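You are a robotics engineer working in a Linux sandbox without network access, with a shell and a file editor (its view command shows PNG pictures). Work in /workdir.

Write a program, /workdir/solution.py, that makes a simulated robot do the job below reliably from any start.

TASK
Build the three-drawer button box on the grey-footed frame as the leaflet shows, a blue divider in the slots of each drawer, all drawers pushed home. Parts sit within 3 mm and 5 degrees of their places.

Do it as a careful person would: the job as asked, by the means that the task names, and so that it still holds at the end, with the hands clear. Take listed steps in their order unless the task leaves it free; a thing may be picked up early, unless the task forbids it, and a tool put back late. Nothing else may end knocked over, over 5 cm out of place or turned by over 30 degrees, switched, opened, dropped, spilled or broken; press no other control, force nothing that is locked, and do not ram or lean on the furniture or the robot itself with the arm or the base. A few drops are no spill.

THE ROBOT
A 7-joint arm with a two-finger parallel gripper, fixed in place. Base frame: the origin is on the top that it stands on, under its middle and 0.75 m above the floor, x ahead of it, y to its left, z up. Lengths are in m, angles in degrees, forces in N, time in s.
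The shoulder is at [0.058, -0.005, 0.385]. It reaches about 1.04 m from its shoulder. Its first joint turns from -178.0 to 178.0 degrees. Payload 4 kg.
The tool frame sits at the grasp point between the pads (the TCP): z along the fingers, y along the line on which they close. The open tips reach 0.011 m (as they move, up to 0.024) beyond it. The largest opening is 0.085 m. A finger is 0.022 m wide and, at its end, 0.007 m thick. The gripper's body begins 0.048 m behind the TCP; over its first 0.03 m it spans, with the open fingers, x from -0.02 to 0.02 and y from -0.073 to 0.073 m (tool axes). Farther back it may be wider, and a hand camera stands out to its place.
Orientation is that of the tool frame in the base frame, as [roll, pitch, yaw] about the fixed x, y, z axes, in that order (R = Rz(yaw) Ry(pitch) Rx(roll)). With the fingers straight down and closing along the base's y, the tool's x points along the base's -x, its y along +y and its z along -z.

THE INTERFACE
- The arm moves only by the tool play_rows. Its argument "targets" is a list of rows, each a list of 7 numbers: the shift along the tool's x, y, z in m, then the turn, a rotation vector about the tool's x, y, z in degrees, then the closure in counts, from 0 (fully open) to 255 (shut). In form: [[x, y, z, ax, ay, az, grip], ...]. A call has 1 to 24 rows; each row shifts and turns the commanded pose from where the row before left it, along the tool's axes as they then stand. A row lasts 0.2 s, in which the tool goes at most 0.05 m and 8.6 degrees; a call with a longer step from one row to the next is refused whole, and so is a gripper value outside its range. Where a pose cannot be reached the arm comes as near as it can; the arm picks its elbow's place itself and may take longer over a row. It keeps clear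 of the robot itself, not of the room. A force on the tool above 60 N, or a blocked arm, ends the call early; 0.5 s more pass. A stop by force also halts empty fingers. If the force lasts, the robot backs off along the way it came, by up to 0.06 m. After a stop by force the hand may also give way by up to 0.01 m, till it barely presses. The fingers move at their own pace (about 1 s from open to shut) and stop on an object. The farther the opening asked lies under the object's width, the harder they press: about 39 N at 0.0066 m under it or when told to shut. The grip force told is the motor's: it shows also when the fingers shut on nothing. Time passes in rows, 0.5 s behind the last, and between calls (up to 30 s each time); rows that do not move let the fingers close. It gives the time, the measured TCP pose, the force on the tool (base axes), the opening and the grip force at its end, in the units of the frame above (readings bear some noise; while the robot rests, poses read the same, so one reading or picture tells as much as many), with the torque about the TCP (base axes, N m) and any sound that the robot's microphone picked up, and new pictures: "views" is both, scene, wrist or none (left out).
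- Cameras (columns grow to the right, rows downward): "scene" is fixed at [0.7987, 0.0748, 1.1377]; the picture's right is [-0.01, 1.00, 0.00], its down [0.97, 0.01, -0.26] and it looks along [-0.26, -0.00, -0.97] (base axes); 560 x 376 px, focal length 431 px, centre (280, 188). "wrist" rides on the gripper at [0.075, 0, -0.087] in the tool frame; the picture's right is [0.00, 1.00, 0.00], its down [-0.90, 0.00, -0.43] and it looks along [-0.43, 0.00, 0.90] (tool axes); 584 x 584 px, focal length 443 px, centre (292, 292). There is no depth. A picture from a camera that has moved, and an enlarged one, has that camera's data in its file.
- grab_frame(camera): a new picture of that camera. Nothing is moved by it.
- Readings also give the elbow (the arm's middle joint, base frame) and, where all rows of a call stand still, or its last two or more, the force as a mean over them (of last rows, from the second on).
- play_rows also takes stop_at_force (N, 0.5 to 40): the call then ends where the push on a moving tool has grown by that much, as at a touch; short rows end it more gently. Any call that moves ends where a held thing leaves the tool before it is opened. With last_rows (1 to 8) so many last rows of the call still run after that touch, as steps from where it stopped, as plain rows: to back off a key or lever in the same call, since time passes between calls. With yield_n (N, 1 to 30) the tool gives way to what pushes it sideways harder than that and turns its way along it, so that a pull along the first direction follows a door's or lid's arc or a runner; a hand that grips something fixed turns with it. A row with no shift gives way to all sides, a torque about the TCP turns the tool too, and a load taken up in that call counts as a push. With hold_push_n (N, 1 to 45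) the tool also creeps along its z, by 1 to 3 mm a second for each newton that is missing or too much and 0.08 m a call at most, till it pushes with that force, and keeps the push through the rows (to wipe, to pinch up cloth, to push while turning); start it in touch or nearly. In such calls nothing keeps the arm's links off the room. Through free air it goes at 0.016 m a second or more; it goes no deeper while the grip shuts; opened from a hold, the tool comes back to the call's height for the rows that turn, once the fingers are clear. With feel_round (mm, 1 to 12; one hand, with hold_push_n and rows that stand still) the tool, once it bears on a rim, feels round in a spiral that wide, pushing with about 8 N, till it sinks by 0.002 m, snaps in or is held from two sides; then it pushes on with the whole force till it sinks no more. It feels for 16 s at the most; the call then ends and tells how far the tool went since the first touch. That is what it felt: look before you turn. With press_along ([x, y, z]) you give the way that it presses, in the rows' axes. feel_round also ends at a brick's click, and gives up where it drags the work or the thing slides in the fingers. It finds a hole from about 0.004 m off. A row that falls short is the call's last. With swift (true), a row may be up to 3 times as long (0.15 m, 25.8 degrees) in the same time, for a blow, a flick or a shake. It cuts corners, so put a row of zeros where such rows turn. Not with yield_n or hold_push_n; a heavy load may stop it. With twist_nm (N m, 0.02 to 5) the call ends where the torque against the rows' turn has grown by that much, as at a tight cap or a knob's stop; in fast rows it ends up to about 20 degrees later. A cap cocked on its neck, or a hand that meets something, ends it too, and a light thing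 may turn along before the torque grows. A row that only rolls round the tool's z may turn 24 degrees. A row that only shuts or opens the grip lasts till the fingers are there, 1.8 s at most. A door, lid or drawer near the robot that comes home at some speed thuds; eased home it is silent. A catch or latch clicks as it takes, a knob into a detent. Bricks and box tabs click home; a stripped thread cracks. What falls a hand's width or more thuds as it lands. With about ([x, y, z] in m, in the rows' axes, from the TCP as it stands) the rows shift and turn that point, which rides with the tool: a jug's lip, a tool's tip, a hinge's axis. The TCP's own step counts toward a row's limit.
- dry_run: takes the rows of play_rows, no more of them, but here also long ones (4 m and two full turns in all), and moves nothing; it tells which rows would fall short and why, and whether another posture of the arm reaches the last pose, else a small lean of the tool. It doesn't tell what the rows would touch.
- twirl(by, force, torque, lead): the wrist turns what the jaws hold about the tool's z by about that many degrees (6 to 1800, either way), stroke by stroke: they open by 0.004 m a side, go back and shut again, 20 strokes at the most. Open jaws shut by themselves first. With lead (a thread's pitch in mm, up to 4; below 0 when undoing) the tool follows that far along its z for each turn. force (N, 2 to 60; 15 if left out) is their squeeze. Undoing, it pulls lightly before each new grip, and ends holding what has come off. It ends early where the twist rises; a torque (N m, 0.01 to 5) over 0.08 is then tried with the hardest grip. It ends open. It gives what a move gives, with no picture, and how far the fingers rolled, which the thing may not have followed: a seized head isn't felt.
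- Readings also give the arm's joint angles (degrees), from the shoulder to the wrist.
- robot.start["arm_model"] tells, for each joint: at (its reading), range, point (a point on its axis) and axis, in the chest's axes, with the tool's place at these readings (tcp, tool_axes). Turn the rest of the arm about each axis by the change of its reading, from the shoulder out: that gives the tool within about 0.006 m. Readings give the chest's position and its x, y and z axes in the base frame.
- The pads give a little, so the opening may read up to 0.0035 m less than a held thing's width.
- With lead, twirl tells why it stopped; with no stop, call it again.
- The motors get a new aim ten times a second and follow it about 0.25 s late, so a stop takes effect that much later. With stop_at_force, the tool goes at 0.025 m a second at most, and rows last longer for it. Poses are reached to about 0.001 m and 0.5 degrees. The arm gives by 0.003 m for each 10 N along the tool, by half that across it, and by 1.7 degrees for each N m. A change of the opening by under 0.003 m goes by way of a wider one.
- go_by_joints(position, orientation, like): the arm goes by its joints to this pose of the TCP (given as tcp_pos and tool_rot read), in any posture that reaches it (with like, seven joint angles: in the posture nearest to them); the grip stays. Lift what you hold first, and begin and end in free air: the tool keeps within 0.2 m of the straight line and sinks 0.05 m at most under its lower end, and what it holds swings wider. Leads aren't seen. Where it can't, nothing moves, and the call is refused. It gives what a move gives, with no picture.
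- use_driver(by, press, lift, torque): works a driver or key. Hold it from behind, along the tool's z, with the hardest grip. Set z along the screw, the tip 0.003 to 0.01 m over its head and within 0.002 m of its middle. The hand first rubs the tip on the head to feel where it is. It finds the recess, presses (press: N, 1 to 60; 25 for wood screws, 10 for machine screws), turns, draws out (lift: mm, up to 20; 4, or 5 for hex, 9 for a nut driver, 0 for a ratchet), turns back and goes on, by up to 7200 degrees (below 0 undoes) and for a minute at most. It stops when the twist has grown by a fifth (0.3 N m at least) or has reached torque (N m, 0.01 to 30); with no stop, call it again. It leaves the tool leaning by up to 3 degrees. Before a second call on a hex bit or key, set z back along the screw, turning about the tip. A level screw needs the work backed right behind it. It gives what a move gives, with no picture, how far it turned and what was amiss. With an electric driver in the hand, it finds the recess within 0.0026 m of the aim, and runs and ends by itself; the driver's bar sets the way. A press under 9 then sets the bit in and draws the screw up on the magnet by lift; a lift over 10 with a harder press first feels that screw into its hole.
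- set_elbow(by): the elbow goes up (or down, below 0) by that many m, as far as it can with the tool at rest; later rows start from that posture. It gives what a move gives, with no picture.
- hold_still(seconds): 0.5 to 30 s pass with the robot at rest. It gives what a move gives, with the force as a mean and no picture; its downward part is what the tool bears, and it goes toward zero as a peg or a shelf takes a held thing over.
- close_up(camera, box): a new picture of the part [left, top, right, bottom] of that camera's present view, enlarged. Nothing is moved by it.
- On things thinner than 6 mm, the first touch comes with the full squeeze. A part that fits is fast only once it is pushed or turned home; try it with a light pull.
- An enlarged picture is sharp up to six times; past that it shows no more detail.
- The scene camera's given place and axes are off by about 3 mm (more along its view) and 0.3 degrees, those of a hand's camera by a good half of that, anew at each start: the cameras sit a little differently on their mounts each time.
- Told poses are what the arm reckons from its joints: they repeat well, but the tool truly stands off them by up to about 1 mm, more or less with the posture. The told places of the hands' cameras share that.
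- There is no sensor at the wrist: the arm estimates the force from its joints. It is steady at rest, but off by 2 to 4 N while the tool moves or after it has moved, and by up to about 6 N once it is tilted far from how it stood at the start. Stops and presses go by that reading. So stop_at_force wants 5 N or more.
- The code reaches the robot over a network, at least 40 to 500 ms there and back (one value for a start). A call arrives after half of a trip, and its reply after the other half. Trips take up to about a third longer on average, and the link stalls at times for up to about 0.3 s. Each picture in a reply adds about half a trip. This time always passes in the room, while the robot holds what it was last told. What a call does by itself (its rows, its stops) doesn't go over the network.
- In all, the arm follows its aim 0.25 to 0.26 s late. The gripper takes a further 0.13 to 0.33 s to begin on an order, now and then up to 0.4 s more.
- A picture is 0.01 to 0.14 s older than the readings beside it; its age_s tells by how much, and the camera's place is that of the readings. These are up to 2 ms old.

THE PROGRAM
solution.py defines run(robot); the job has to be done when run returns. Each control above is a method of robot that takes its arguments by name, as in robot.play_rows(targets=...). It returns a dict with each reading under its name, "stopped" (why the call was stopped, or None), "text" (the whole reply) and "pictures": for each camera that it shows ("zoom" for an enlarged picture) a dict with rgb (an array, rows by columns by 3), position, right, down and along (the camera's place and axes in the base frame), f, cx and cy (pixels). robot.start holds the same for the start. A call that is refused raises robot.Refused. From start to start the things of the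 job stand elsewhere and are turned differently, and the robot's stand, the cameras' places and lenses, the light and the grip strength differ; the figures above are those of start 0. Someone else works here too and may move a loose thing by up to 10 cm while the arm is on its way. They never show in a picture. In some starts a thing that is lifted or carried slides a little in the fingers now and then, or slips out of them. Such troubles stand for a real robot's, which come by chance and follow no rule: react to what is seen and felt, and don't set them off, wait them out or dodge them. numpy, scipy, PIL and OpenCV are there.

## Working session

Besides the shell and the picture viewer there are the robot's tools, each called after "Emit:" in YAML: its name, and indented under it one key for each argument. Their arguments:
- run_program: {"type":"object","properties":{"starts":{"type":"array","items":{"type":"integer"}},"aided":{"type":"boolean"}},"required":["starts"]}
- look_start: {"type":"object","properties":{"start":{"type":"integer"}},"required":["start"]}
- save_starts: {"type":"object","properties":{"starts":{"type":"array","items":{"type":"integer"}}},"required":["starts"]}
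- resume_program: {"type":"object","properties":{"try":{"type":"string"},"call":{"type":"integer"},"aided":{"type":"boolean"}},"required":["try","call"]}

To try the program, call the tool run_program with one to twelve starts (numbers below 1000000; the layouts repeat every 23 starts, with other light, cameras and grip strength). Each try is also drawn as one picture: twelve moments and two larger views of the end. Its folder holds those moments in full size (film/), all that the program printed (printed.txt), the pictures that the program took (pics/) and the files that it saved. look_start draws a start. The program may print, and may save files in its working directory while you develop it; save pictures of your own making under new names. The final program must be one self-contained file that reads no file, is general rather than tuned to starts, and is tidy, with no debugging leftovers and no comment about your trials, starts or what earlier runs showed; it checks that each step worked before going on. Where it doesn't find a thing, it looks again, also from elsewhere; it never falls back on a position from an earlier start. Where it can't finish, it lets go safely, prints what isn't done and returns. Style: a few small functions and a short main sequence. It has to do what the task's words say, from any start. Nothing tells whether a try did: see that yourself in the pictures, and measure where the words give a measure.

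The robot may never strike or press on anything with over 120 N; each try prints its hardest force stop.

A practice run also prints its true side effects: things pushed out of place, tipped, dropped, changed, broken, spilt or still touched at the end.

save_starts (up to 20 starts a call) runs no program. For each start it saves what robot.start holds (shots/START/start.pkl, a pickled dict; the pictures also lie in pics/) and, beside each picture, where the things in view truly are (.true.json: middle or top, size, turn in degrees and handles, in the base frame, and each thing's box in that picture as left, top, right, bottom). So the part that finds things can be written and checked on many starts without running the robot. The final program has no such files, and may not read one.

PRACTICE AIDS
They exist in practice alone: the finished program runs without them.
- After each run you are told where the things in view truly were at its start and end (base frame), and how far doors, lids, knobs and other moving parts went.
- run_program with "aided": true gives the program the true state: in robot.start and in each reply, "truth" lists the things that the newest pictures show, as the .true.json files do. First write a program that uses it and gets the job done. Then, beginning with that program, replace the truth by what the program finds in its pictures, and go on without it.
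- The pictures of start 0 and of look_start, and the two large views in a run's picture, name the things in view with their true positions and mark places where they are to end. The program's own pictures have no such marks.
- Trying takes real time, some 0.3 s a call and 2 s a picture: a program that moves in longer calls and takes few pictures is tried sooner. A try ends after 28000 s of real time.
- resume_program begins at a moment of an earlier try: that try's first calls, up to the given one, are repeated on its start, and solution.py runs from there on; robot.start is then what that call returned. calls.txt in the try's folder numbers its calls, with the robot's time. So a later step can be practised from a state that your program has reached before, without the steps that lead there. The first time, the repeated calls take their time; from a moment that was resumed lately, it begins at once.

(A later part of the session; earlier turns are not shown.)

```bash
cd /workdir; cat src/c_survey.py src/d_arm.py
```

```text
# ---------------------------------------------------------------- finding things on the table

CELL = 8
GRID = np.stack(np.meshgrid(np.arange(-500, 1200, CELL), np.arange(-900, 1100, CELL), [0.0]), -1)[:, :, 0]
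LEANING = pose((0, -76, 0), (-30, 0, 0))                    # the leaflet, about its middle
BOX_SLANTS = [(0, 0, 0)] + [apply(spin(yaw), (slant, 0, 0)) for slant in (11, 24) for yaw in range(0, 360, 45)]
DIVIDER_SLANTS = [(0, 30, 0), (0, 50, 0), (0, 70, 0), (0, 90, 0), (14, 90, 14), (-14, 90, -14)]


def materials(view):
    """Per pixel: how much it looks like wood, like something grey, like something blue, and like an edge."""
    yellow, (grey, level) = view.image[..., 1], view.levels
    blue, edges = np.clip(grey - yellow - 0.1, 0, 0.3), norm(view.edge_field(1), axis=2)
    maps = np.dstack([yellow >= level, yellow < level, blue, edges])
    return cv2.GaussianBlur(maps.astype(np.float32), (0, 0), 0.4 * CELL * view.scale(view.eye * [1, 1, 0]))


def table_maps(view, height):
    """The materials as they lie on a level plane at that height."""
    return cv2.split(sample(materials(view), view.project(GRID + [0, 0, height])))


def around(cells, inner, outer):
    """Mean of a map over a ring about each cell."""
    steps = np.arange(-(outer // CELL), outer // CELL + 1) * CELL
    radius = np.hypot(steps, steps[:, None])
    kernel = ((radius >= inner) & (radius <= outer)).astype(np.float32)
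    return abs(cv2.filter2D(cells, -1, kernel / kernel.sum(), borderType=cv2.BORDER_CONSTANT))


def peaks(score, least, count):
    top = (score >= cv2.dilate(score, np.ones((13, 13)))) & (score > least)
    return list(GRID[top][np.argsort(-score[top])[:count]])


def box_spots(view, height=25):
    wood, grey, _, edges = table_maps(view, height)
    return peaks(around(grey, 0, 56) ** 3 * around(wood, 80, 112) * around(edges, 40, 72) ** 0.5, 0.04, 12)


def divider_spots(view):
    wood, _, blue, _ = table_maps(view, 25)
    return peaks(around(blue, 0, 56) * around(wood, 0, 96), 0.0005, 4)


def find_leaflet(view):
    """The leaning sheet: print within its outline and wood along its foot and sides."""
    _, grey, _, edges = table_maps(view, 130)
    spots = peaks(around(grey * edges, 0, 136) * around(grey, 0, 136) ** 2, 0, 3)
    cells = np.vstack([GRID[::2, ::2][norm(GRID[::2, ::2] - spot, axis=2) < 200] for spot in spots])[:, None]
    wood, grey, _, edges = cv2.split(materials(view))
    printed = cv2.GaussianBlur(grey * edges, (0, 0), 20 * view.scale(spots[0]))
    inside = [(x, 0, z) for x in np.linspace(-195, 195, 9) for z in np.linspace(15, 290, 7)]
    outside = [(x, 0, -15) for x in range(-200, 201, 40)] + [(x, 0, z) for x in (-225, 225) for z in range(15, 200, 40)]
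    best = []
    for yaw in range(0, 360, 5):
        rest = spin(yaw) @ LEANING
        ray = view.eye - cells[:, 0]
        facing = np.clip(-ray @ rest[:3, 1] / norm(ray, axis=1), 0, 1)
        score = facing * (sample(printed - 0.1 * grey - wood, view.project(cells + apply(rest, inside))).sum(1)
                          + sample(0.5 * wood - printed, view.project(cells + apply(rest, outside))).sum(1))
        best.append((score.max(), pose(cells[score.argmax(), 0]) @ rest))
    return locate(view, Thing('leaflet', max(best, key=lambda pair: pair[0])[1]), (24, 24, 0, 0, 0, 6))


def has_foot(view, frame):
    """Whether there is grey foot, not wood, beside the walls of a frame."""
    rim = apply(frame.pose, [(x, y, 0.2) for x in (-67, 67) for y in range(-36, 37, 8)])
    yellow = sample(view.image, view.project(rim)[None])[0, ~frame.hides(rim, view.eye), 1]
    return 2 * np.sum(yellow < np.mean(view.levels)) > len(yellow)


def unknown_blue(view, known):
    return functools.reduce(lambda rest, thing: rest & ~view.outline(thing.grown(2)), known, view.blue)


def blue_only(view, known):
    """The view with all edges blurred away but those of blue things that aren't known yet."""
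    keep = cv2.GaussianBlur(cv2.dilate(np.float32(unknown_blue(view, known)), np.ones((13, 13))), (0, 0), 3)
    smooth, result = cv2.GaussianBlur(view.image, (0, 0), 12), copy.copy(view)
    result.image, result.fields = smooth + keep[..., None] * (view.image - smooth), {}
    return result


def blueness(view, thing):
    inside = view.outline(thing)
    return np.sum(view.blue & inside) / (inside.sum() + 1)


def plausible(view, fit):
    return fit.corners[:, 2].min() > -25 and (fit.kind != 'divider' or blueness(view, fit) > 0.7)


def foot_cut(view, divider):
    """How much is cut off the two corners at a divider's foot."""
    steps, cut = np.array(list(itertools.product(np.arange(-8, 3, 0.25), repeat=2))), 0
    for end in (1, -1):
        points = apply(divider.pose, (0, 54.3 * end, 0) + steps @ [(0, end, 0), (0, 0, -1)])
        blue = steps[sample(np.float32(view.blue), view.project(points)[None])[0] > 0.5]
        cut += blue.max(0, initial=-8).sum() - blue.sum(1).max(initial=-16)
    return cut


def settled(view, fit, others):
    """A fallen part's fit, or a level one on the table or the rack if that suits the view about as well.
    A lying divider's cut corners tell which edge is its foot."""
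    up, ray = fit.pose[2, :3], fit.middle - view.eye
    level = fit.turned(Rotation.align_vectors([up], [np.eye(3)[abs(up).argmax()] * np.sign(max(up, key=abs))])[0]
                       .as_rotvec(degrees=True))
    drops = level.corners[:, 2].min() - np.array([0, 6, 18] if fit.kind == 'divider' else [0])
    levels = [locate(view, level.at(moved(level.pose, -ray * drop / ray[2])), (3, 3, 0, 0, 0, 2), others)
              for drop in drops]
    best = max(levels + [fit], key=lambda t: t.share + t.surplus / 400 - 0.08 * (t is fit))
    flipped, tilt = best.turned((180, 0, 0)), best.pose[2, 2]
    if fit.kind == 'divider' and (tilt < 0 if abs(tilt) > 0.9 else foot_cut(view, flipped) > foot_cut(view, best) + 1):
        best.pose = flipped.pose
    return best


def identify_fallen(view, spot, kind, others, reach):
    """The best fit near a spot for a part that lies flat or at a slant."""
    part = Thing(kind, pose())
    slants, height = (DIVIDER_SLANTS, 9) if kind == 'divider' else (BOX_SLANTS, 0)
    rests = [part.turned(slant).resting((0, 0, spot[2] + height)) for slant in slants]
    fits = [locate_fallen(view, guess, others) for guess in guesses(view, spot, rests, others, reach, 8)]
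    return settled(view, max(fits, key=lambda t: (plausible(view, t), t.surplus)), others)


# ---------------------------------------------------------------- measuring the part in the hand

def strip_marks(view, tool):
    """A held divider shows edge-on as a blue strip. Gives the rows of its ends and of its crease, NaN where unseen."""
    columns = np.arange(-24, 25) + int(view.centre[0])
    weight = np.clip(view.levels[0] - view.image[:, columns, 1] - 0.13, 0, 0.1)
    rows, line = np.arange(len(weight)), weight @ columns / (weight.sum(1) + 1e-9)
    slope = np.gradient(sample(view.image, np.c_[line, rows][None])[0], axis=0)
    slope = norm(slope - cv2.blur(slope, (1, 15)), axis=1)
    front, back = view.project(apply(tool, [(11, 0, 20), (-11, 0, -12)]))[:, 1].astype(int)
    bare = rows[weight.sum(1) < 0.1]
    top, bottom = bare[bare < front].max(initial=-1), bare[bare > back].min(initial=len(rows))
    inner = rows[top + 9:front - 30]
    crease = inner[slope[inner].argmax()] if slope[inner].max(initial=0) > 0.02 else np.nan
    return np.array([top + 0.5 if 0 <= top < front - 1 else np.nan,
                     bottom - 0.5 if back + 1 < bottom < len(rows) else np.nan, crease])


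def slid_divider(view, held, tool, others):
    """The least slide in the fingers that accounts for the divider's marks, unless two of them are where they were.
    The crease is faint and easily mistaken, so it counts only if it nearly agrees."""
    corners, marks = np.array(list(itertools.product((0,), (54.3, -54.3), (38, 3)))), strip_marks(view, tool)
    if any(thing.hides(apply(held.pose, corners[1::2]), view.eye).any() for thing in others):
        corners[1::2], marks[2] = corners[::2], np.nan

    def slid(slide):
        return shifted(held, tool, (slide[0], 0, slide[1], 0, slide[2], 0))

    def misses(slide):
        rows = view.project(apply(slid(slide).pose, corners))[:, 1]
        top, bottom, crease = [rows.min(), rows.max(), rows[::2].min()] - marks
        return np.array([top, bottom, 3 * np.tanh(crease / 3)])

    if np.sum(abs(misses(np.zeros(3))) < 1.5) >= 2:
        return held
    fit = slid(least_squares(lambda slide: np.r_[np.nan_to_num(misses(slide)), slide / (3, 6, 3)], np.zeros(3)).x)
    if fit.error(held.pose) > 10:
        raise Slid('the divider has moved in the fingers')
    return fit


def slid_box(view, held, tool, others):
    """The small slide in the fingers that accounts for a box part's traced edges, if enough of them show."""
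    others = [thing.grown(2) for thing in others]       # an edge vanishes where it touches its seat
    fit = polish(view, held, tool, SLIDING, others)
    if fit.count < 35:
        return held
    if fit.share < 0.65:
        starts = [shifted(held, tool, (0, 0, sunk, 0, turn, 0)) for sunk in (0, 3, 6) for turn in (-2, 0, 2)]
        fit = max((locate(view, start, (2, 0, 2, 0, 1, 0), others, SLIDING, tool) for start in starts),
                  key=lambda t: t.surplus - t.error(held.pose) / 3)
        if fit.share < 0.78 or fit.error(held.pose) > 7:
            raise Slid(f'the {held.kind} has moved in the fingers')
    return fit


def traced(view, thing):
    """The thing with only the edges that the view shows clearly, each moved to just where it shows."""
    points, directions = view.visible(thing)
    pixels, normals, _ = view.sight(thing, pose())
    miss, contrast = view.nearest_edges(pixels, normals, 2.5)
    points, clear = apply(view.to_camera, points), (contrast > 0.025) & (abs(miss) < 2)
    points[:, :2] += miss[:, None] * normals * points[:, 2:] / view.focal
    edges = apply(inv(view.to_camera @ thing.pose), points[clear]), directions[clear] @ thing.pose[:3, :3]
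    return Thing(thing.kind, thing.pose, thing.boxes, edges)


def in_hand(view, held, tool, others):
    """Where the held part is. A slide counts if it is too large for noise and suits the part's edges as well."""
    divider = held.kind == 'divider'
    firm = locate(view, held, (0, 3 * divider, 0, 0, 0, 0), others, FIRM, tool)
    slid = (slid_divider if divider else slid_box)(view, firm, tool, others)
    if slid.error(firm.pose) < (1.3 if divider else 0.6):
        return firm
    slid = polish(view, slid, tool, FIRM, others)
    return slid if slid.share > firm.share - 0.06 else firm

# ---------------------------------------------------------------- the arm

SHOULDER = np.array([58, -5, 385.0])
UPPER_ARM, FOREARM, WRIST = 420.8, 314.4, 309.5
MOUNT = pose((75, 0, -87), (0, -25.49, 0)) @ spin(90)       # the wrist camera in the tool frame
PLAY = 15                                                   # how much wider than a part the fingers open
STILL = np.zeros(6)


def pointing(position, direction, lean=0):
    """Fingers down, the camera side facing that direction, and the fingertips leaning toward it."""
    return pose(position, (0, 0, direction)) @ pose(turn=(180, 0, 0)) @ pose(turn=(0, lean, 0))


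def outward(bearing, radius, height, lean):
    """A tool pose in an upright plane through the shoulder."""
    return pointing(apply(spin(bearing), (radius, 0, height)) + SHOULDER * (1, 1, 0), bearing, lean)


def hand(tool, width=18, inner=None):
    """The gripper, its camera and the wrist at that tool pose and opening."""
    half = width / 2
    inner = half if inner is None else inner
    return Thing('hand', tool, block((-11, 11), (inner, half + 15), (-16, min(24, 27.6 - width / 5)), 'y')
                 + block((-20, 20), (inner, half + 34), (-38, -16), 'y')
                 + block((-20, 20), (inner, max(64, half + 34)), (-56, -38), 'y')
                 + block((-20, 20), (-64, 64), (-95, -56)) + block((-56, 40), (-45, 45), (-360, -90))
                 + block((40, 102), (-45, 45), (-170, -90)) + block((40, 102), (-22, 22), (-170, -78)))


def wrist_of(tool):
    """From the shoulder to the middle of the wrist."""
    return apply(tool, (0, 0, -WRIST)) - SHOULDER


def facing_of(tool):
    return heading(tool[:3, 1]) + 90


def posture(tool):
    """Roughly the joint angles that reach a tool pose with the elbow up."""
    wrist = wrist_of(tool)
    span, bearing = np.clip(norm(wrist), 200, 730), heading(wrist)
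    elbow = np.arccos((span ** 2 - UPPER_ARM ** 2 - FOREARM ** 2) / (2 * UPPER_ARM * FOREARM))
    shoulder = np.arccos(wrist[2] / norm(wrist)) - np.arcsin(FOREARM * np.sin(elbow) / span)
    fingers = (spin(-bearing) @ tool)[:3, 2]
    bend = wrap(np.degrees(np.arctan2(fingers[0], fingers[2]) - shoulder - elbow))
    return np.array([bearing, np.degrees(shoulder), 0, np.degrees(elbow), 0, bend, wrap(facing_of(tool) - bearing)])


def strain(tool):
    """How near a tool pose is to the arm's limits; infinite where it is beyond them."""
    span, joints, lean = norm(wrist_of(tool)), posture(tool), np.degrees(np.arccos(min(1, -tool[2, 2])))
    sideways = abs(spin(-joints[0]) @ tool)[1, 2]       # a hand that leans out of the arm's plane swings the elbow out
    room = np.array([(span - 262) / 60, (724 - span) / 50, (105 - abs(joints[5])) / 20,
                     (158 - lean / 2 - abs(joints[6])) / 35, (1 - sideways) / 0.55])
    return np.inf if room.min() < 0 else 2 * (np.clip(1 - room, 0, 1) ** 2).sum()


def within_reach(tool):
    """The tool pose, moved toward or away from the shoulder as far as the arm needs."""
    wrist = wrist_of(tool)
    radius = np.sqrt(max(np.clip(norm(wrist), 262, 724) ** 2 - wrist[2] ** 2, 0))
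    return moved(tool, (*(wrist[:2] * (radius / norm(wrist[:2]) - 1)), 0))


def route(start, end):
    """Tool poses along a straight line, turning the way round that the last joint allows."""
    first, last = posture(start), posture(end)
    turn = last[6] - first[6] + wrap(last[0] - first[0])
    tilt = offset(spin(turn) @ start, end)[3:]
    shift = end[:3, 3] - start[:3, 3]
    count = int(max(norm(shift) / 36, np.hypot(turn, norm(tilt)) / 7.5)) + 1
    return [pose(start[:3, 3] + s * shift, (0, 0, s * turn)) @ moved(start, -start[:3, 3]) @ pose(turn=s * tilt)
            for s in np.arange(count + 1) / count]


class Arm:
    """The robot's controls, with its newest readings."""

    def __init__(self, robot):
        self.robot, self.closure, self.lens = robot, 0, robot.start['pictures']['wrist']
        self.note(robot.start)
        self.levels = {camera: View(picture, pose()).levels for camera, picture in robot.start['pictures'].items()}
        pads = locate(View(self.lens, MOUNT), Thing('pads', pose()), (7, 7, 9, 0, 0, 0), slack=np.repeat([5, 1e-3], 3))
        self.mount = inv(pads.pose) @ MOUNT     # where the camera truly sits, by how it sees the open fingers

    def note(self, reply):
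        self.tool = pose(1000 * np.array(reply['tcp_pos']))
        self.tool[:3, :3] = Rotation.from_euler('xyz', reply['tool_rot'], degrees=True).as_matrix()
        self.width, self.joints = 1000 * reply['gripper_width'], np.array(reply['joint angles'])
        self.elbow = 1000 * np.array(reply['elbow'])
        return reply

    def play(self, rows, **options):
        """Runs rows of shift and turn; gives the last reply, whose 'stopped' tells of an early end."""
        for first in range(0, len(rows), 24):
            targets = [[*map(float, row / [1000, 1000, 1000, 1, 1, 1]), self.closure] for row in rows[first:first + 24]]
            reply = self.note(self.robot.play_rows(targets=targets, **options))
            if reply['stopped']:
                break
        return reply

    def rows(self, poses, step):
        """Rows through the poses; a pose given twice makes a pause."""
        rows = []
        for start, end in zip([self.tool, *poses], poses):
            way = offset(start, end)
            count = int(max(norm(way[:3]) / step, norm(way[3:]) / min(8, step))) + 1
            stops = [start @ pose(way[:3] * k / count, way[3:] * k / count) for k in range(count + 1)]
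            rows += [offset(a, b) for a, b in zip(stops, stops[1:])]
        return rows

    def follow(self, *poses, step=45):
        stopped = self.play(self.rows(poses, step) + [STILL])['stopped']
        if stopped or norm(offset(self.tool, poses[-1])[:3]) > 25:
            raise Trouble(stopped or 'the arm did not get there')

    def glide(self, path):
        """Follows a long path in stages. The elbow swings out to the side as the hand turns, and is raised again."""
        stage = [path[0]]
        for count, where in enumerate(path, 1):
            stage.append(where)
            if abs(posture(where)[6] - posture(stage[0])[6]) > 40 or count == len(path):
                self.follow(*stage)
                stage = [where]
                if abs(apply(spin(-heading(wrist_of(self.tool))), self.elbow - SHOULDER)[1]) > 75:
                    self.note(self.robot.set_elbow(by=0.3))

    def settle(self, goal):
        """Takes out what is left of the way to a near goal."""
        for _ in range(3):
            if abs(offset(self.tool, goal) / [2, 2, 3, 1, 1, 1]).max() > 0.12:
                self.follow(goal, goal)

    def ease(self, *poses, step=2.5, force=8):
        """Moves gently through the poses and stops at a touch; gives how far short it ended."""
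        width = self.width
        self.play(self.rows(poses, step) + [STILL], stop_at_force=force)
        if self.width < 1 < width:
            raise Trouble('the part has slipped out')
        return norm(offset(self.tool, poses[-1])[:3])

    def grip(self, width):
        closure = int(np.clip(255 - 3 * width, 0, 255))
        if closure != self.closure:
            self.closure = closure
            self.play([STILL])

    def release(self):
        if self.closure == 255:
            self.grip(max(self.width, 3) + PLAY)

    def swing(self, goal):
        """Goes by the joints, in free air, and ends with the elbow up and the wrist unwound."""
        try:
            reply = self.note(self.robot.go_by_joints(
                position=(goal[:3, 3] / 1000).tolist(), like=posture(goal).tolist(),
                orientation=Rotation.from_matrix(goal[:3, :3]).as_euler('xyz', degrees=True).tolist()))
        except self.robot.Refused:
            return self.glide([within_reach(where) for where in route(self.tool, goal)])
        if reply['stopped']:
            raise Trouble(reply['stopped'])

    def view(self, camera, box=None):
        """A new picture, or an enlarged part of one."""
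        if box is None:
            picture = self.play([STILL], views=camera)['pictures'][camera]
        else:
            picture = self.robot.close_up(camera=camera, box=box)['pictures']['zoom']
        where = self.tool @ self.mount
        if camera == 'scene':
            where = pose(1000 * np.asarray(picture['position']))
            axes = np.array([picture['right'], picture['down'], picture['along']])
            where[:3, :3] = Rotation.from_matrix(axes.T).as_matrix()
        return View(picture, where, [hand(self.tool, self.width)], self.levels[camera])
```

```bash
cd /workdir; cat src/e_plan.py
```

```text
# ---------------------------------------------------------------- planning

# A wall to pinch: the middle of its edge, its direction, shifts along it, fingertip depths, and the side to come from.
Wall = collections.namedtuple('Wall', 'middle along shifts depths side width', defaults=(0, 3))
# A way to pinch it: the tool's poses in the part's frame before and after the fingers close, and the way out.
Grasp = collections.namedtuple('Grasp', 'cost opened closed up width opening roll dip', defaults=(0, 0))
# A seat in a host, or with no host on the table. A drawer is lowered `pull` short of its seat and then slid home.
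Target = collections.namedtuple('Target', 'host seat pull', defaults=(0,))
Plan = collections.namedtuple('Plan', 'cost part grasp target', defaults=(np.inf, None, None, None))

FRAME_WALLS = [Wall((x, y, 50), 90 * (y == 0), (0, 22 if y else 15), (34, 22))
               for x, y in ((58, 0), (-58, 0), (0, 58.5))]
WALLS = {
    'frame': FRAME_WALLS,
    'base': FRAME_WALLS,
    'tray': [Wall((x, y, 26), 90 * (y == 0), (0, 20), (18,)) for x, y in ((58, 0), (-58, 0), (0, 58.5), (0, -58.5))],
    'drawer': [Wall((0, -56.5, 43), 0, (37, 34), (23, 17)), Wall((0, 56.5, 43), 0, (24,), (23,)),
               Wall((53.5, 0, 43), 90, (0, 25), (23,)), Wall((-53.5, 0, 43), 90, (0, 25), (23,))],
    'divider': [Wall((0, 0, 38), 90, (0, 20, 32), (21, 14, 9)),
                *(Wall((side / 60, 0, 19), 90, (0, 15), (5.2,), side, 38) for side in (90, -90))],
}


@functools.cache
def grasps(kind):
    """Ways to pinch a part. For more reach the hand may lean along the wall, or across it, which tips the part up
    as the fingers close. A lying divider can be taken by its two long edges, or scooped up where it overhangs."""
    found, part = [], Thing(kind, pose())
    for wall in WALLS[kind]:
        shifts, leans = sorted({*wall.shifts, *np.negative(wall.shifts)}), (0, 15, -15, 30, -30, 45, -45)
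        for shift, depth, turn, lean in itertools.product(shifts, wall.depths, (0, 180), leans):
            pinch = (pose(wall.middle, (0, 0, wall.along)) @ pose(turn=(wall.side, 0, 0))
                     @ pose((shift, 0, -depth / 2), (0, 0, turn)))
            tool = pointing((0, 0, -depth / 2), 0, lean)
            tool = moved(tool, (-14 * tool[0, 2], 0, 11 * abs(tool[2, 0]) - 24 * tool[2, 2]))
            if hand(pinch @ tool, wall.width + PLAY, wall.width / 2 + 1).grown((2, 0, 2)).gap([part]) < 0.2:
                continue
            cost = abs(lean) / 15 + abs(abs(shift) - wall.shifts[0]) / 20 + (wall.depths[0] - depth) / 4
            cost += 1.5 * (shift * np.cos(np.radians(turn)) > 20)       # the camera would look past its end
            plain = Grasp(cost, pinch @ tool, pinch @ tool, pinch[:3, 2], wall.width, wall.width + PLAY)
            found.append(plain)
            for roll in (10, -10, 20, -20, 28, -28) * (not wall.side):
                opened = pinch @ pose(turn=(roll, 0, 0)) @ tool
                tips_up = (opened @ inv(plain.closed))[2, 3] > 0 or kind == 'divider'
                if tips_up and hand(opened, plain.opening).gap([part]) > 1.5:
                    found.append(plain._replace(cost=cost + abs(roll) * 0.6, opened=opened, roll=abs(roll)))
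            for roll in (45, -45) if depth == 9 and abs(plain.closed[1, 3]) < 15 else ():
                opened = pose(turn=(0, roll, 0)) @ raised(plain.closed, -9.5)   # the divider slides out as it tips up
                found.append(plain._replace(cost=cost + 4, opened=opened, opening=35, dip=16))
    return sorted(found, key=lambda grasp: grasp.cost)


def approach(part, grasp):
    """Tool poses that lead to a grasp. To scoop, one finger goes in under the overhanging edge and lifts it."""
    tool, up = part.pose @ grasp.opened, part.pose[:3, :3] @ grasp.up
    low = raised(tool, -grasp.dip)
    return [*2 * [moved(low, 18 * up)], low, low, tool] if grasp.dip else [moved(tool, 30 * up), tool]


def effort(tool, opening, things):
    """How awkward it is to come down to a tool pose among those things; infinite where it can't be done."""
    cost = strain(tool) + strain(raised(tool, 60)) if tool[2, 2] < -0.49 else np.inf
    if cost == np.inf:
        return cost
    gap = min(hand(raised(tool, height), opening, 1.5).gap(things) for height in (0, 60, 130))
    return cost + 10 / gap if gap > 2 else np.inf


def picking_effort(job, part, grasp):
    """How awkward it is to take a part by a grasp; more so where much the same has failed before."""
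    *before, tool = approach(part, grasp)
    things = job.things(part)
    if grasp.dip and (abs(part.pose[2, 0]) < 0.99 or any(hand(t, grasp.opening).gap(things) < -1 for t in before[1:3])):
        return np.inf
    return effort(tool, grasp.opening, things) + 3 * sum(norm((tool - t) / (0.3, 0.3, 0.3, 30)) < 1 for t in job.failed)


def goal_of(target):
    return target.seat if target.host is None else target.host.pose @ target.seat


def entry_of(target):
    return goal_of(target) @ pose((0, -target.pull, 0))


def placing_effort(job, part, tool, width, target):
    """Effort of putting a part on a target, with the tool at that pose in the part's frame."""
    ends = [entry_of(target), goal_of(target)] if target.pull else [goal_of(target)]
    cost = max(effort(end @ tool, width + PLAY, job.things(part)) for end in ends)
    way = norm(goal_of(target)[:3, 3] - part.middle) * (target.host is None)
    return cost + (30 - target.pull) / 10 * (target.pull > 0) + way / 200


def has_room(job, part, target):
    return part.at(entry_of(target)).gap(job.things(part, *job.stack * (target.host is not None))) > 2.5


def targets_for(job, kind):
    """The ways in which a part of that kind can go onto the box."""
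    host = job.stack[-1] if kind == 'divider' else job.top_frame
    turns = (0, 180) if kind in ('divider', 'tray') else (0,)
    pulls = (30, 15, 4) if kind == 'drawer' else (0,)
    return [Target(host, pose(SEATS[kind], (0, 0, turn)), pull) for turn in turns for pull in pulls]


def picks(job, part):
    """The grasps by which a part can be taken as it lies, each with its cost."""
    for grasp in grasps(part.kind):
        cost = grasp.cost + picking_effort(job, part, grasp)
        if cost < np.inf:
            yield Plan(cost, part, grasp)


def best_transfer(job, part, starts, targets):
    """The cheapest plan that goes on from one of a part's picks, given by rising grasp cost, to one of the targets."""
    best, targets = Plan(), [target for target in targets if has_room(job, part, target)]
    for cost, _, grasp, _ in starts if targets else ():
        if grasp.cost > best.cost:
            break
        for target in targets if cost < best.cost else ():
            plan = Plan(cost + placing_effort(job, part, grasp.closed, grasp.width, target), part, grasp, target)
            best = cheapest([best, plan])
    return best


def cheapest(plans):
    return min([Plan(), *plans], key=lambda plan: plan.cost)


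@contextlib.contextmanager
def supposing(part, where):
    here, part.pose = part.pose, where
    yield
    part.pose = here


def to_box(job, part):
    """A plan that takes a part straight to the box. A scooped part sits too vaguely in the fingers for that."""
    return best_transfer(job, part, (p for p in picks(job, part) if not p.grasp.dip), targets_for(job, part.kind))


def direct_plan(job, kind):
    return cheapest(to_box(job, part) for part in job.loose if part.kind == kind)


def overhang_plan(job, kind):
    """A plan that lays a fallen divider on the rack with its top edge overhanging, where it can be scooped up."""
    seats = [job.fixed['rack'].pose @ spin(yaw) @ pose((side - 25, 0, 24), (0, 90, 0)) @ spin(turn)
             for yaw, side in zip((0, 90, 180, 270), (58, 40, 58, 40)) for turn in (0, 180)]
    plans = []
    for part, seat in itertools.product([t for t in job.loose if t.kind == kind == 'divider' and not t.upright], seats):
        plan = best_transfer(job, part, picks(job, part), [Target(None, seat)])
        with supposing(part, raised(seat, -4.5)):
            plans.append(plan._replace(cost=plan.cost + cheapest(p for p in picks(job, part) if p.grasp.dip).cost))
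    return cheapest(plans)


def free_spots(job, part):
    """A few spots of bare table, apart from each other, with room for the part; the handiest first."""
    cells = GRID[::2, ::2][around(job.wood, 0, 88)[::2, ::2] > 0.95]
    awkward = abs(norm((cells - SHOULDER)[:, :2], axis=1) - 480)
    awkward += sum(norm(cells - thing.middle, axis=1) for thing in (job.stack[0], part)) / 3
    things, spots = job.things(part, job.fixed['table']), []
    room = 40 if part.kind == 'divider' else 12
    for spot in cells[np.argsort(awkward)]:
        if len(spots) < 5 and all(norm(spot - other) > 70 for other in spots):
            if all(part.at(spin(yaw)).resting(spot).gap(things) > room for yaw in (0, 45, 90, 135)):
                spots.append(spot)
    return spots


def rests_for(job, part):
    """Targets that stand a part on bare table."""
    return [Target(None, part.at(spin(yaw)).resting(spot).pose)
            for spot in free_spots(job, part) for yaw in range(0, 360, 45)]


def detour_plan(job, kind):
    """A plan that sets down the part itself, a neighbour or the bare base elsewhere, so that the step can be done."""
    def cost_with(part, where):
        with supposing(part, where):
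            return direct_plan(job, kind).cost

    movable = sorted((t for t in job.loose if t.kind != 'divider'), key=lambda t: norm(t.middle - job.stack[0].middle))
    in_the_way = [t for t in movable if cost_with(t, raised(t.pose, 2000)) < np.inf]
    for part in in_the_way + [t for t in job.loose if t.kind == kind] + job.stack * (job.done == 0):
        starts, plans = list(picks(job, part)), []
        for target in rests_for(job, part) * bool(starts):
            plan = best_transfer(job, part, starts, [target])
            if plan.part is not None and sum(p.cost < np.inf for p in plans) < 6:
                plans.append(plan._replace(cost=plan.cost + cost_with(part, target.seat)))
        if cheapest(plans).part is not None:
            return cheapest(plans)
    return Plan()


def holder_of(job, part):
    """What a loose part lies in or on: the box or, if it is a divider, any open part."""
    others = job.open_parts if part.kind == 'divider' else job.stack
    under = [t for t in others if abs(apply(inv(t.pose), part.middle)[:2]).max() < 60]
    return max(under, key=lambda t: t.pose[2, 3], default=None)


def strays(job):
    """The loose parts that lie in or on another, dividers first."""
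    return sorted((part for part in job.loose if holder_of(job, part)), key=lambda t: t.kind != 'divider')


def clearing_plan(job, kind):
    """A plan that takes a stray part to its seat if that is the step, or else to the table."""
    part = strays(job)[0]
    plan = to_box(job, part) if part.kind == kind else Plan()
    return plan if plan.part else best_transfer(job, part, picks(job, part), rests_for(job, part))


def choose_plan(job, kind):
    """The most direct plan there is for a step; stray parts come first."""
    planners = [clearing_plan] if strays(job) else [direct_plan, detour_plan, overhang_plan]
    return next((plan for plan in (planner(job, kind) for planner in planners) if plan.part), Plan())


def tipping_plan(job, part):
    """A plan that takes a part and puts it back, with the fingers leaning backward so that it can be tipped far."""
    starts = (p._replace(cost=p.cost + 20 * (1 + p.grasp.closed[2, 0])) for p in picks(job, part))
    targets = targets_for(job, part.kind) if holder_of(job, part) else [Target(None, part.pose)]
    return best_transfer(job, part, starts, targets)


def tipping_path(job):
    """Tool poses that turn the held part over, low above the barest table within reach."""
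    bare, things = around(job.wood, 0, 100), job.things(job.fixed['table'])

    def merit(path):
        below = job.held.at(path[-1] @ job.grip).middle * (1, 1, 0)
        room = min(60, Thing('divider', pose(below)).gap(things)) + min(20, job.gap_at(path[-1], things))
        return bare.flat[norm(GRID - below, axis=2).argmin()] + room / 150

    paths = ([outward(bearing, 700, 170, lean) for lean in range(0, 106, 15)] for bearing in range(-90, 120, 3))
    return clear_height(job, max(paths, key=merit))


def drag_for(job, part):
    """Where shut fingertips press on a lying divider, and a shift to where its edges can be pinched."""
    things, bare = job.things(part), GRID[around(job.wood, 0, 56) > 0.9]

    def shift_cost(shift):
        end = (part.middle + shift) * (1, 1, 0)
        gap = min(part.at(moved(raised(part.pose, 4), shift * k / 6)).gap(things) for k in range(1, 7))
        pinches = [pointing(end + (0, 0, 18), heading(part.pose[:3, 1]) + turn) for turn in (0, 180)]
        free = gap > 0 and norm(bare - end, axis=1).min() < CELL
        return min(effort(tool, 38 + PLAY, things) for tool in pinches) + norm(shift) / 40 if free else np.inf

    def press_cost(tool):
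        return max(effort(moved(raised(tool, 4), shift * k / 2), 3, things) for k in range(3))

    shift = min((apply(spin(yaw), (way, 0, 0)) for yaw in range(0, 360, 30) for way in (40, 80, 130, 200)),
                key=shift_cost)
    press = min((pointing(apply(part.pose, (0, y, 19)), yaw, lean) @ pose((11 * np.sign(lean), 0, -25.5))
                 for y in (0, 35, -35) for lean in (0, 20, -20, 40, -40) for yaw in range(0, 360, 45)), key=press_cost)
    if shift_cost(shift) + press_cost(press) == np.inf:
        raise Trouble('the divider is out of reach')
    return press, shift


def clear_height(job, path, doubt=0):
    """The path, lifted where the hand or its load would otherwise pass close to something.
    What can be moved counts as larger by the doubt; the room's walls have their margin built in."""
    things = [t.grown(-20 * (t.kind == 'corner') if t in job.fixed.values() else doubt) for t in job.things(job.held)]
    margin, lowest = 12 if job.held is None else 20, min(p[2, 3] for p in path)
    for floor in [lowest, *range(int(lowest) + 12, 520, 12)]:
        lifted = [within_reach(raised(p, max(0, floor - p[2, 3]))) for p in path]
        if all(job.gap_at(p, things) > margin for p in lifted):
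            return lifted
    raise Trouble('no free way')


def viewpoint(job, thing, tool):
    """A pose a little above the tool pose, and turned like it, that gives a good view of the thing."""
    def cost(where):
        camera = Camera(job.arm.lens, where @ MOUNT, job.carried_at(where))
        _, normals, motion = camera.sight(thing, pose(thing.middle), job.things(thing, job.held), 2)
        rate = np.einsum('ni,nij->nj', normals, motion)
        spread = np.sqrt(np.trace(inv(rate.T @ rate + np.diag(RESTING ** -2))))
        cut_off = np.mean(abs(camera.project(thing.grown(8).corners) - camera.centre).max(1) > camera.centre.min())
        return 3 * spread + 60 / (len(rate) + 1) + 3 * cut_off + norm(where[:3, 3] - tool[:3, 3]) / 150

    level = spin(facing_of(tool))
    spots = [within_reach(moved(tool, apply(level, shift))) for shift in
             itertools.product((-90, -45, 0, 45), (-100, -50, 0, 50, 100), (35, 65, 100, 150))]
    things = job.things(job.held)
    free = [s for s in spots if posture(s)[5] < 108
            and min(job.gap_at(s, things), job.gap_at(s, [thing.grown((60, 60, 0))])) > 15]
    return min(free, key=cost, default=within_reach(raised(tool, 200)))
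```

```bash
cd /workdir; sed -n 1,260p src/f_job.py
```

```text
# ---------------------------------------------------------------- looking

class Job:
    """What is known of the table: fixed things, loose parts, the box so far, and the part in the hand."""

    def __init__(self, robot):
        self.arm, self.loose, self.stack = Arm(robot), [], []
        self.fixed = {kind: Thing(kind, pose()) for kind in ('stand', 'table')}
        self.held = self.grip = self.plan = self.dropped = self.wood = None
        self.rests = []         # where the held part is set down if it doesn't go onto the box
        self.failed = []        # tool poses of grasps that came to nothing
        self.box_seen = False
        self.misses = 0         # how often the present step's part has been tried in its seat

    @property
    def done(self):
        return max(0, len(self.stack) - 1)

    @property
    def top_frame(self):
        return [t for t in self.stack if t.kind in ('base', 'frame')][-1]

    @property
    def known(self):
        return self.loose + self.stack * self.box_seen

    @property
    def open_parts(self):
        """Those that a divider can fall into."""
        return [t for t in self.loose if t.kind != 'divider'] + [t for t in self.stack[-1:] if t.kind == 'drawer']

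    def things(self, *without):
        return [t for t in [*self.fixed.values(), *self.loose, *self.stack] if t not in without]

    def carried_at(self, tool):
        return [hand(tool, max(18, self.arm.width))] + ([] if self.held is None else [self.held.at(tool @ self.grip)])

    def gap_at(self, tool, things):
        return min(carried.gap(things) for carried in self.carried_at(tool))

    def missing(self):
        needed = collections.Counter(STEPS[self.done:] + [self.done] * (not self.box_seen))
        return needed - collections.Counter(t.kind for t in [*self.loose, self.held] if t)

    def move(self, thing, where):
        """Takes a thing's new pose; a frame of the box takes the whole box along."""
        thing.pose = where
        if thing in self.stack:
            for part, place in zip(self.stack, PLACES):
                part.pose = where @ pose(place - PLACES[self.stack.index(thing)])

    def add(self, thing):
        if thing.kind == self.done:
            self.stack, self.box_seen = self.stack or [Thing('base', thing.pose)], True
            self.move(self.stack[0], thing.pose)
        else:
            self.loose.append(thing)

    def forget(self, thing):
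        if thing in self.stack:
            self.box_seen = False
        self.loose = [t for t in self.loose if t is not thing]


def close_up(job, camera, view, spot):
    half = int(min(125 * view.scale(spot), view.size.min() / 2 - 1))
    u, v = np.clip(view.project(spot), half, view.size - half - 1).astype(int).tolist()
    close = job.arm.view(camera, [u - half, v - half, u + half, v + half])
    close.blockers = view.blockers
    return close


def levelled(thing, height):
    return thing.at(pose((*thing.pose[:2, 3], height), (0, 0, heading(thing.pose[:3, 0]))))


def search_boxes(job, camera, view):
    """Identifies what stands at each likely spot, until no box part is missing."""
    frame, tray, drawer = (Thing(kind, pose()) for kind in ('frame', 'tray', 'drawer'))
    box = Thing(job.done, pose((0, 0, 8)))
    spots = box_spots(view)
    if job.done and not job.box_seen:
        spots = [job.stack[0].middle] + box_spots(view, job.stack[-1].middle[2] * 0.7) + spots
    for spot in spots:
        if set(job.missing()) - {'divider'} and all(norm((t.middle - spot)[:2]) > 60 for t in job.known):
            close = close_up(job, camera, view, spot + (0, 0, 25))
            found = identify(close, spot, [frame, tray, drawer, box], job.known, reach=36)
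            if found.kind in ('frame', 0):
                found = identify(close, found.middle, [box if has_foot(close, found) else frame], job.known, reach=12)
            if found.share > GOOD and found.kind in job.missing() and found.gap([job.fixed['stand']]) > -30:
                job.add(levelled(found, 8 * (found.kind == job.done)))


def search_dividers(job, camera, view):
    """Picks the dividers out of each blue spot; the three standing ones tell where their rack is."""
    for spot in divider_spots(view):
        if 'divider' not in job.missing():
            return
        close = close_up(job, camera, view, spot + (0, 0, 25))
        while 'divider' in job.missing():
            dividers = [t for t in job.known if t.kind == 'divider']
            blue = blue_only(close, dividers)
            found = identify(blue, spot, [Thing('divider', pose((0, 0, 6)))], job.known, reach=66)
            rest = levelled(found, 6)
            if 'rack' in job.fixed:
                fallen = identify_fallen(blue, spot, 'divider', job.known, reach=66)
                if plausible(blue, fallen) and fallen.surplus > found.surplus + 10 and abs(fallen.pose[2, 2]) < 0.9:
                    found = rest = fallen
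            if found.share < 0.5 or found.surplus < 10 or blueness(blue, found) < 0.2:
                break
            job.add(rest)
            if len(dividers) == 2 and 'rack' not in job.fixed and not job.done:
                middle = np.mean([t.middle for t in dividers + [rest]], 0) * (1, 1, 0)
                job.fixed['rack'] = Thing('rack', pose(middle, (0, 0, heading(rest.pose[:3, 0]))))


def search_dropped(job, camera, view):
    """Looks for the box part that last left the hand: at a slant on the table below, and on the box if that is near."""
    part, fits = job.dropped, []
    if part is None or part.kind not in set(job.missing()) - {'divider'}:
        return
    near = norm((part.middle - job.top_frame.middle)[:2]) < 150
    for spot in [part.middle * (1, 1, 0)] + [apply(job.top_frame.pose, (0, 0, z)) for z in (4, 44) if near]:
        fit = identify_fallen(close_up(job, camera, view, spot + (0, 0, 25)), spot, part.kind, job.known, reach=66)
        if fit.share > GOOD and fit.surplus > 40 and plausible(view, fit) and fit.gap(job.stack) > -12:
            fits.append(fit)
    if fits:
        job.add(max(fits, key=lambda t: t.surplus))


def search_inside(job, camera, view):
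    """Looks for a divider inside the other parts. Unless it stands in the slots, it is taken to lie on the floor."""
    for part in job.open_parts * ('rack' in job.fixed):
        dividers = [t for t in [*job.known, job.held] if t and t.kind == 'divider']
        opening = Thing('opening', part.pose, block((-45, 45), (-48, 48), (15, 16)))
        area = np.sum(unknown_blue(view, dividers) & view.outline(opening)) / view.scale(part.middle) ** 2
        if area > 200 and 'divider' in job.missing():
            seated = Thing('divider', part.pose @ pose(SEATS['divider']))
            fit = locate(close_up(job, camera, view, part.middle), seated, (6, 6, 0, 0, 0, 2), job.known)
            job.add(fit if fit.share > 0.85 else seated.turned((0, 90, 0)).resting(apply(part.pose, (28, 0, 3))))


def room_corner(leaflet, rack, wood):
    """The room's walls, square to the rack: one just behind the leaflet's prop, one just past the table's left end."""
    yaw = heading(leaflet.pose[:3, 0])
    where = pose(leaflet.middle * (1, 1, 0), (0, 0, yaw + wrap(4 * (heading(rack.pose[:3, 0]) - yaw)) / 4))
    end = apply(inv(where), GRID[around(wood, 0, 24) > 0.9])[:, 0].min() - 60
    walls = block((end, 2000), (150, 900), (0, 2000)) + block((-2000, end), (-2000, 900), (0, 2000))
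    return Thing('corner', where, walls)


def park(job, turn, lean):
    """Draws the arm in toward its stand, clear of the scene camera's view, with the wrist camera looking out."""
    arm, scene = job.arm, 1000 * np.array(job.arm.robot.start['pictures']['scene']['position'])
    bearing = np.clip(heading(scene - SHOULDER) + turn, -100, 70)
    goal, high = outward(bearing, 360, 450, lean), raised(arm.tool, max(0, 360 - arm.tool[2, 3]))
    path = [within_reach(spin(wrap(bearing - heading(wrist_of(high))) * k / 8) @ high) for k in range(8)]
    walls = [t for t in job.fixed.values() if t.kind == 'corner']
    with contextlib.suppress(Trouble):      # a swing goes wide, so the arm first turns away from the walls
        arm.follow(*path[:1 + sum(hand(tool).gap(walls) < 200 for tool in path)])
    if hand(goal, arm.width).gap(job.fixed.values()) > 30:
        arm.swing(goal)


def survey(job):
    """Looks for everything that is missing, with both cameras and from one place after another."""
    for place in [None] * bool(job.stack) + [(0, 25), (-50, 35), (50, 35), (0, 55), (0, 0)]:
        if place:
            park(job, *place)
        else:
            travel(job, within_reach(raised(job.arm.tool, min(140, 400 - job.arm.tool[2, 3]))))
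        for camera in ('scene', 'wrist') if place else ('wrist', 'scene'):
            view = job.arm.view(camera)
            view.blockers = job.carried_at(job.arm.tool)
            if camera == 'scene' and place:
                job.wood = table_maps(view, 0)[0]
                leaflet = find_leaflet(view)
                if leaflet.share > GOOD:
                    job.fixed['leaflet'] = leaflet.grown(8)
            for search in (search_boxes, search_dropped, search_inside, search_dividers):
                search(job, camera, view)
            if 'leaflet' in job.fixed and 'rack' in job.fixed and 'corner' not in job.fixed:
                job.fixed['corner'] = room_corner(job.fixed['leaflet'], job.fixed['rack'], job.wood)
            if not job.missing() and 'leaflet' in job.fixed:
                return


def look(job):
    """A wrist view, with the held part measured anew in it, since it may slide in the fingers."""
    view, tool, part = job.arm.view('wrist'), job.arm.tool, job.held
    if part is not None:
        if job.arm.width < 1:
            raise Trouble('the hand is empty')
        fit = in_hand(view, part.at(tool @ job.grip), tool, job.things())
        if fit.count and fit.share < 0.4:
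            raise Slid(f'the {part.kind} cannot be made out in the fingers')
        part.pose, job.grip = fit.pose, inv(tool) @ fit.pose
        view.blockers.append(fit.grown(1))
    return view


def refresh(job, view, things, reach, slack=RESTING):
    """Measures anew those of the things that the view shows well."""
    for thing in things:
        fit = locate(view, thing, (reach, reach, 0, 0, 0, 2), job.things(thing), slack)
        if fit.share > GOOD and fit.surplus > 25:
            thing.pose = fit.pose


def refresh_drawer(job, view, drawer):
    """Measures the box's top drawer anew. If it has come out, it counts as a loose part again."""
    home, out = (locate(view, drawer, (1.5, reach, 0, 0, 0, 2), job.things(drawer), KNOWN, drawer.pose)
                 for reach in (1.5, 24))
    if out.share > max(GOOD, home.share + 0.1) and out.error(drawer.pose) > 3 or 0 < max(out.share, home.share) < 0.55:
        drawer.pose = out.pose
        job.loose.append(job.stack.pop())
        raise Trouble('the drawer has come out')
    refresh(job, view, [drawer], 1.5, KNOWN)


def sight(job, thing, tool, doubt=(100, 100, 0)):
    """Goes to look at a thing with the hand turned as at that tool pose, and measures it.
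    A drawer of the box is found by way of its frame."""
    travel(job, viewpoint(job, thing, tool), doubt)
    view, outer = look(job), job.top_frame if thing in job.stack else thing
    perched = thing.kind == 'divider' and thing.gap(job.stack) > 5      # it may stand on the rack, or on the table
    fit = locate(view, outer, (16, 16, 12 * perched, 0, 0, 7), job.things(outer))
    if thing in job.loose and (fit.share < 0.85 or not thing.upright):
        fallen = settled(view, locate_fallen(view, fit, job.things(thing)), job.things(thing))
        fit = fallen if fallen.share > fit.share + 0.1 or not thing.upright else fit
    if fit.share < GOOD or not (fit.upright or plausible(view, fit)):
        job.forget(thing)
        raise Trouble(f'the {thing.kind} is not where it was')
    job.move(outer, fit.pose)
    job.loose = [t for t in job.loose if t is thing or t.kind != thing.kind or norm(t.middle - thing.middle) > 15]
    if thing is not outer:
        refresh_drawer(job, view, thing)
    refresh(job, view, [t for t in job.things(thing, *job.stack) if t.kind in ('frame', 'drawer', 'tray', 'rack')], 10)
    return view


# ---------------------------------------------------------------- handling

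DITHERS = [(0, 0, 0), (0, 0, 0), (0.8, 0, 0), (-0.8, 0, 0), (0, -0.8, 0)]     # added to the aim, try by try


def travel(job, goal, doubt=0, down=True):
    """Goes up, across just clear of everything, and down to the goal, or else stays above it."""
    job.arm.glide(clear_height(job, route(job.arm.tool, goal), doubt))
    if down:
        job.arm.follow(goal, goal)


def pinch(job, part, grasp):
    """Closes the fingers on a part; gives the part as it should then be."""
    arm, (*before, tool) = job.arm, approach(part, grasp)
    travel(job, before[0], down=False)
    arm.grip(grasp.opening)
    feel = 4 * (grasp.width > 3)        # beside a flat divider, the fingertips feel for what it lies on
```

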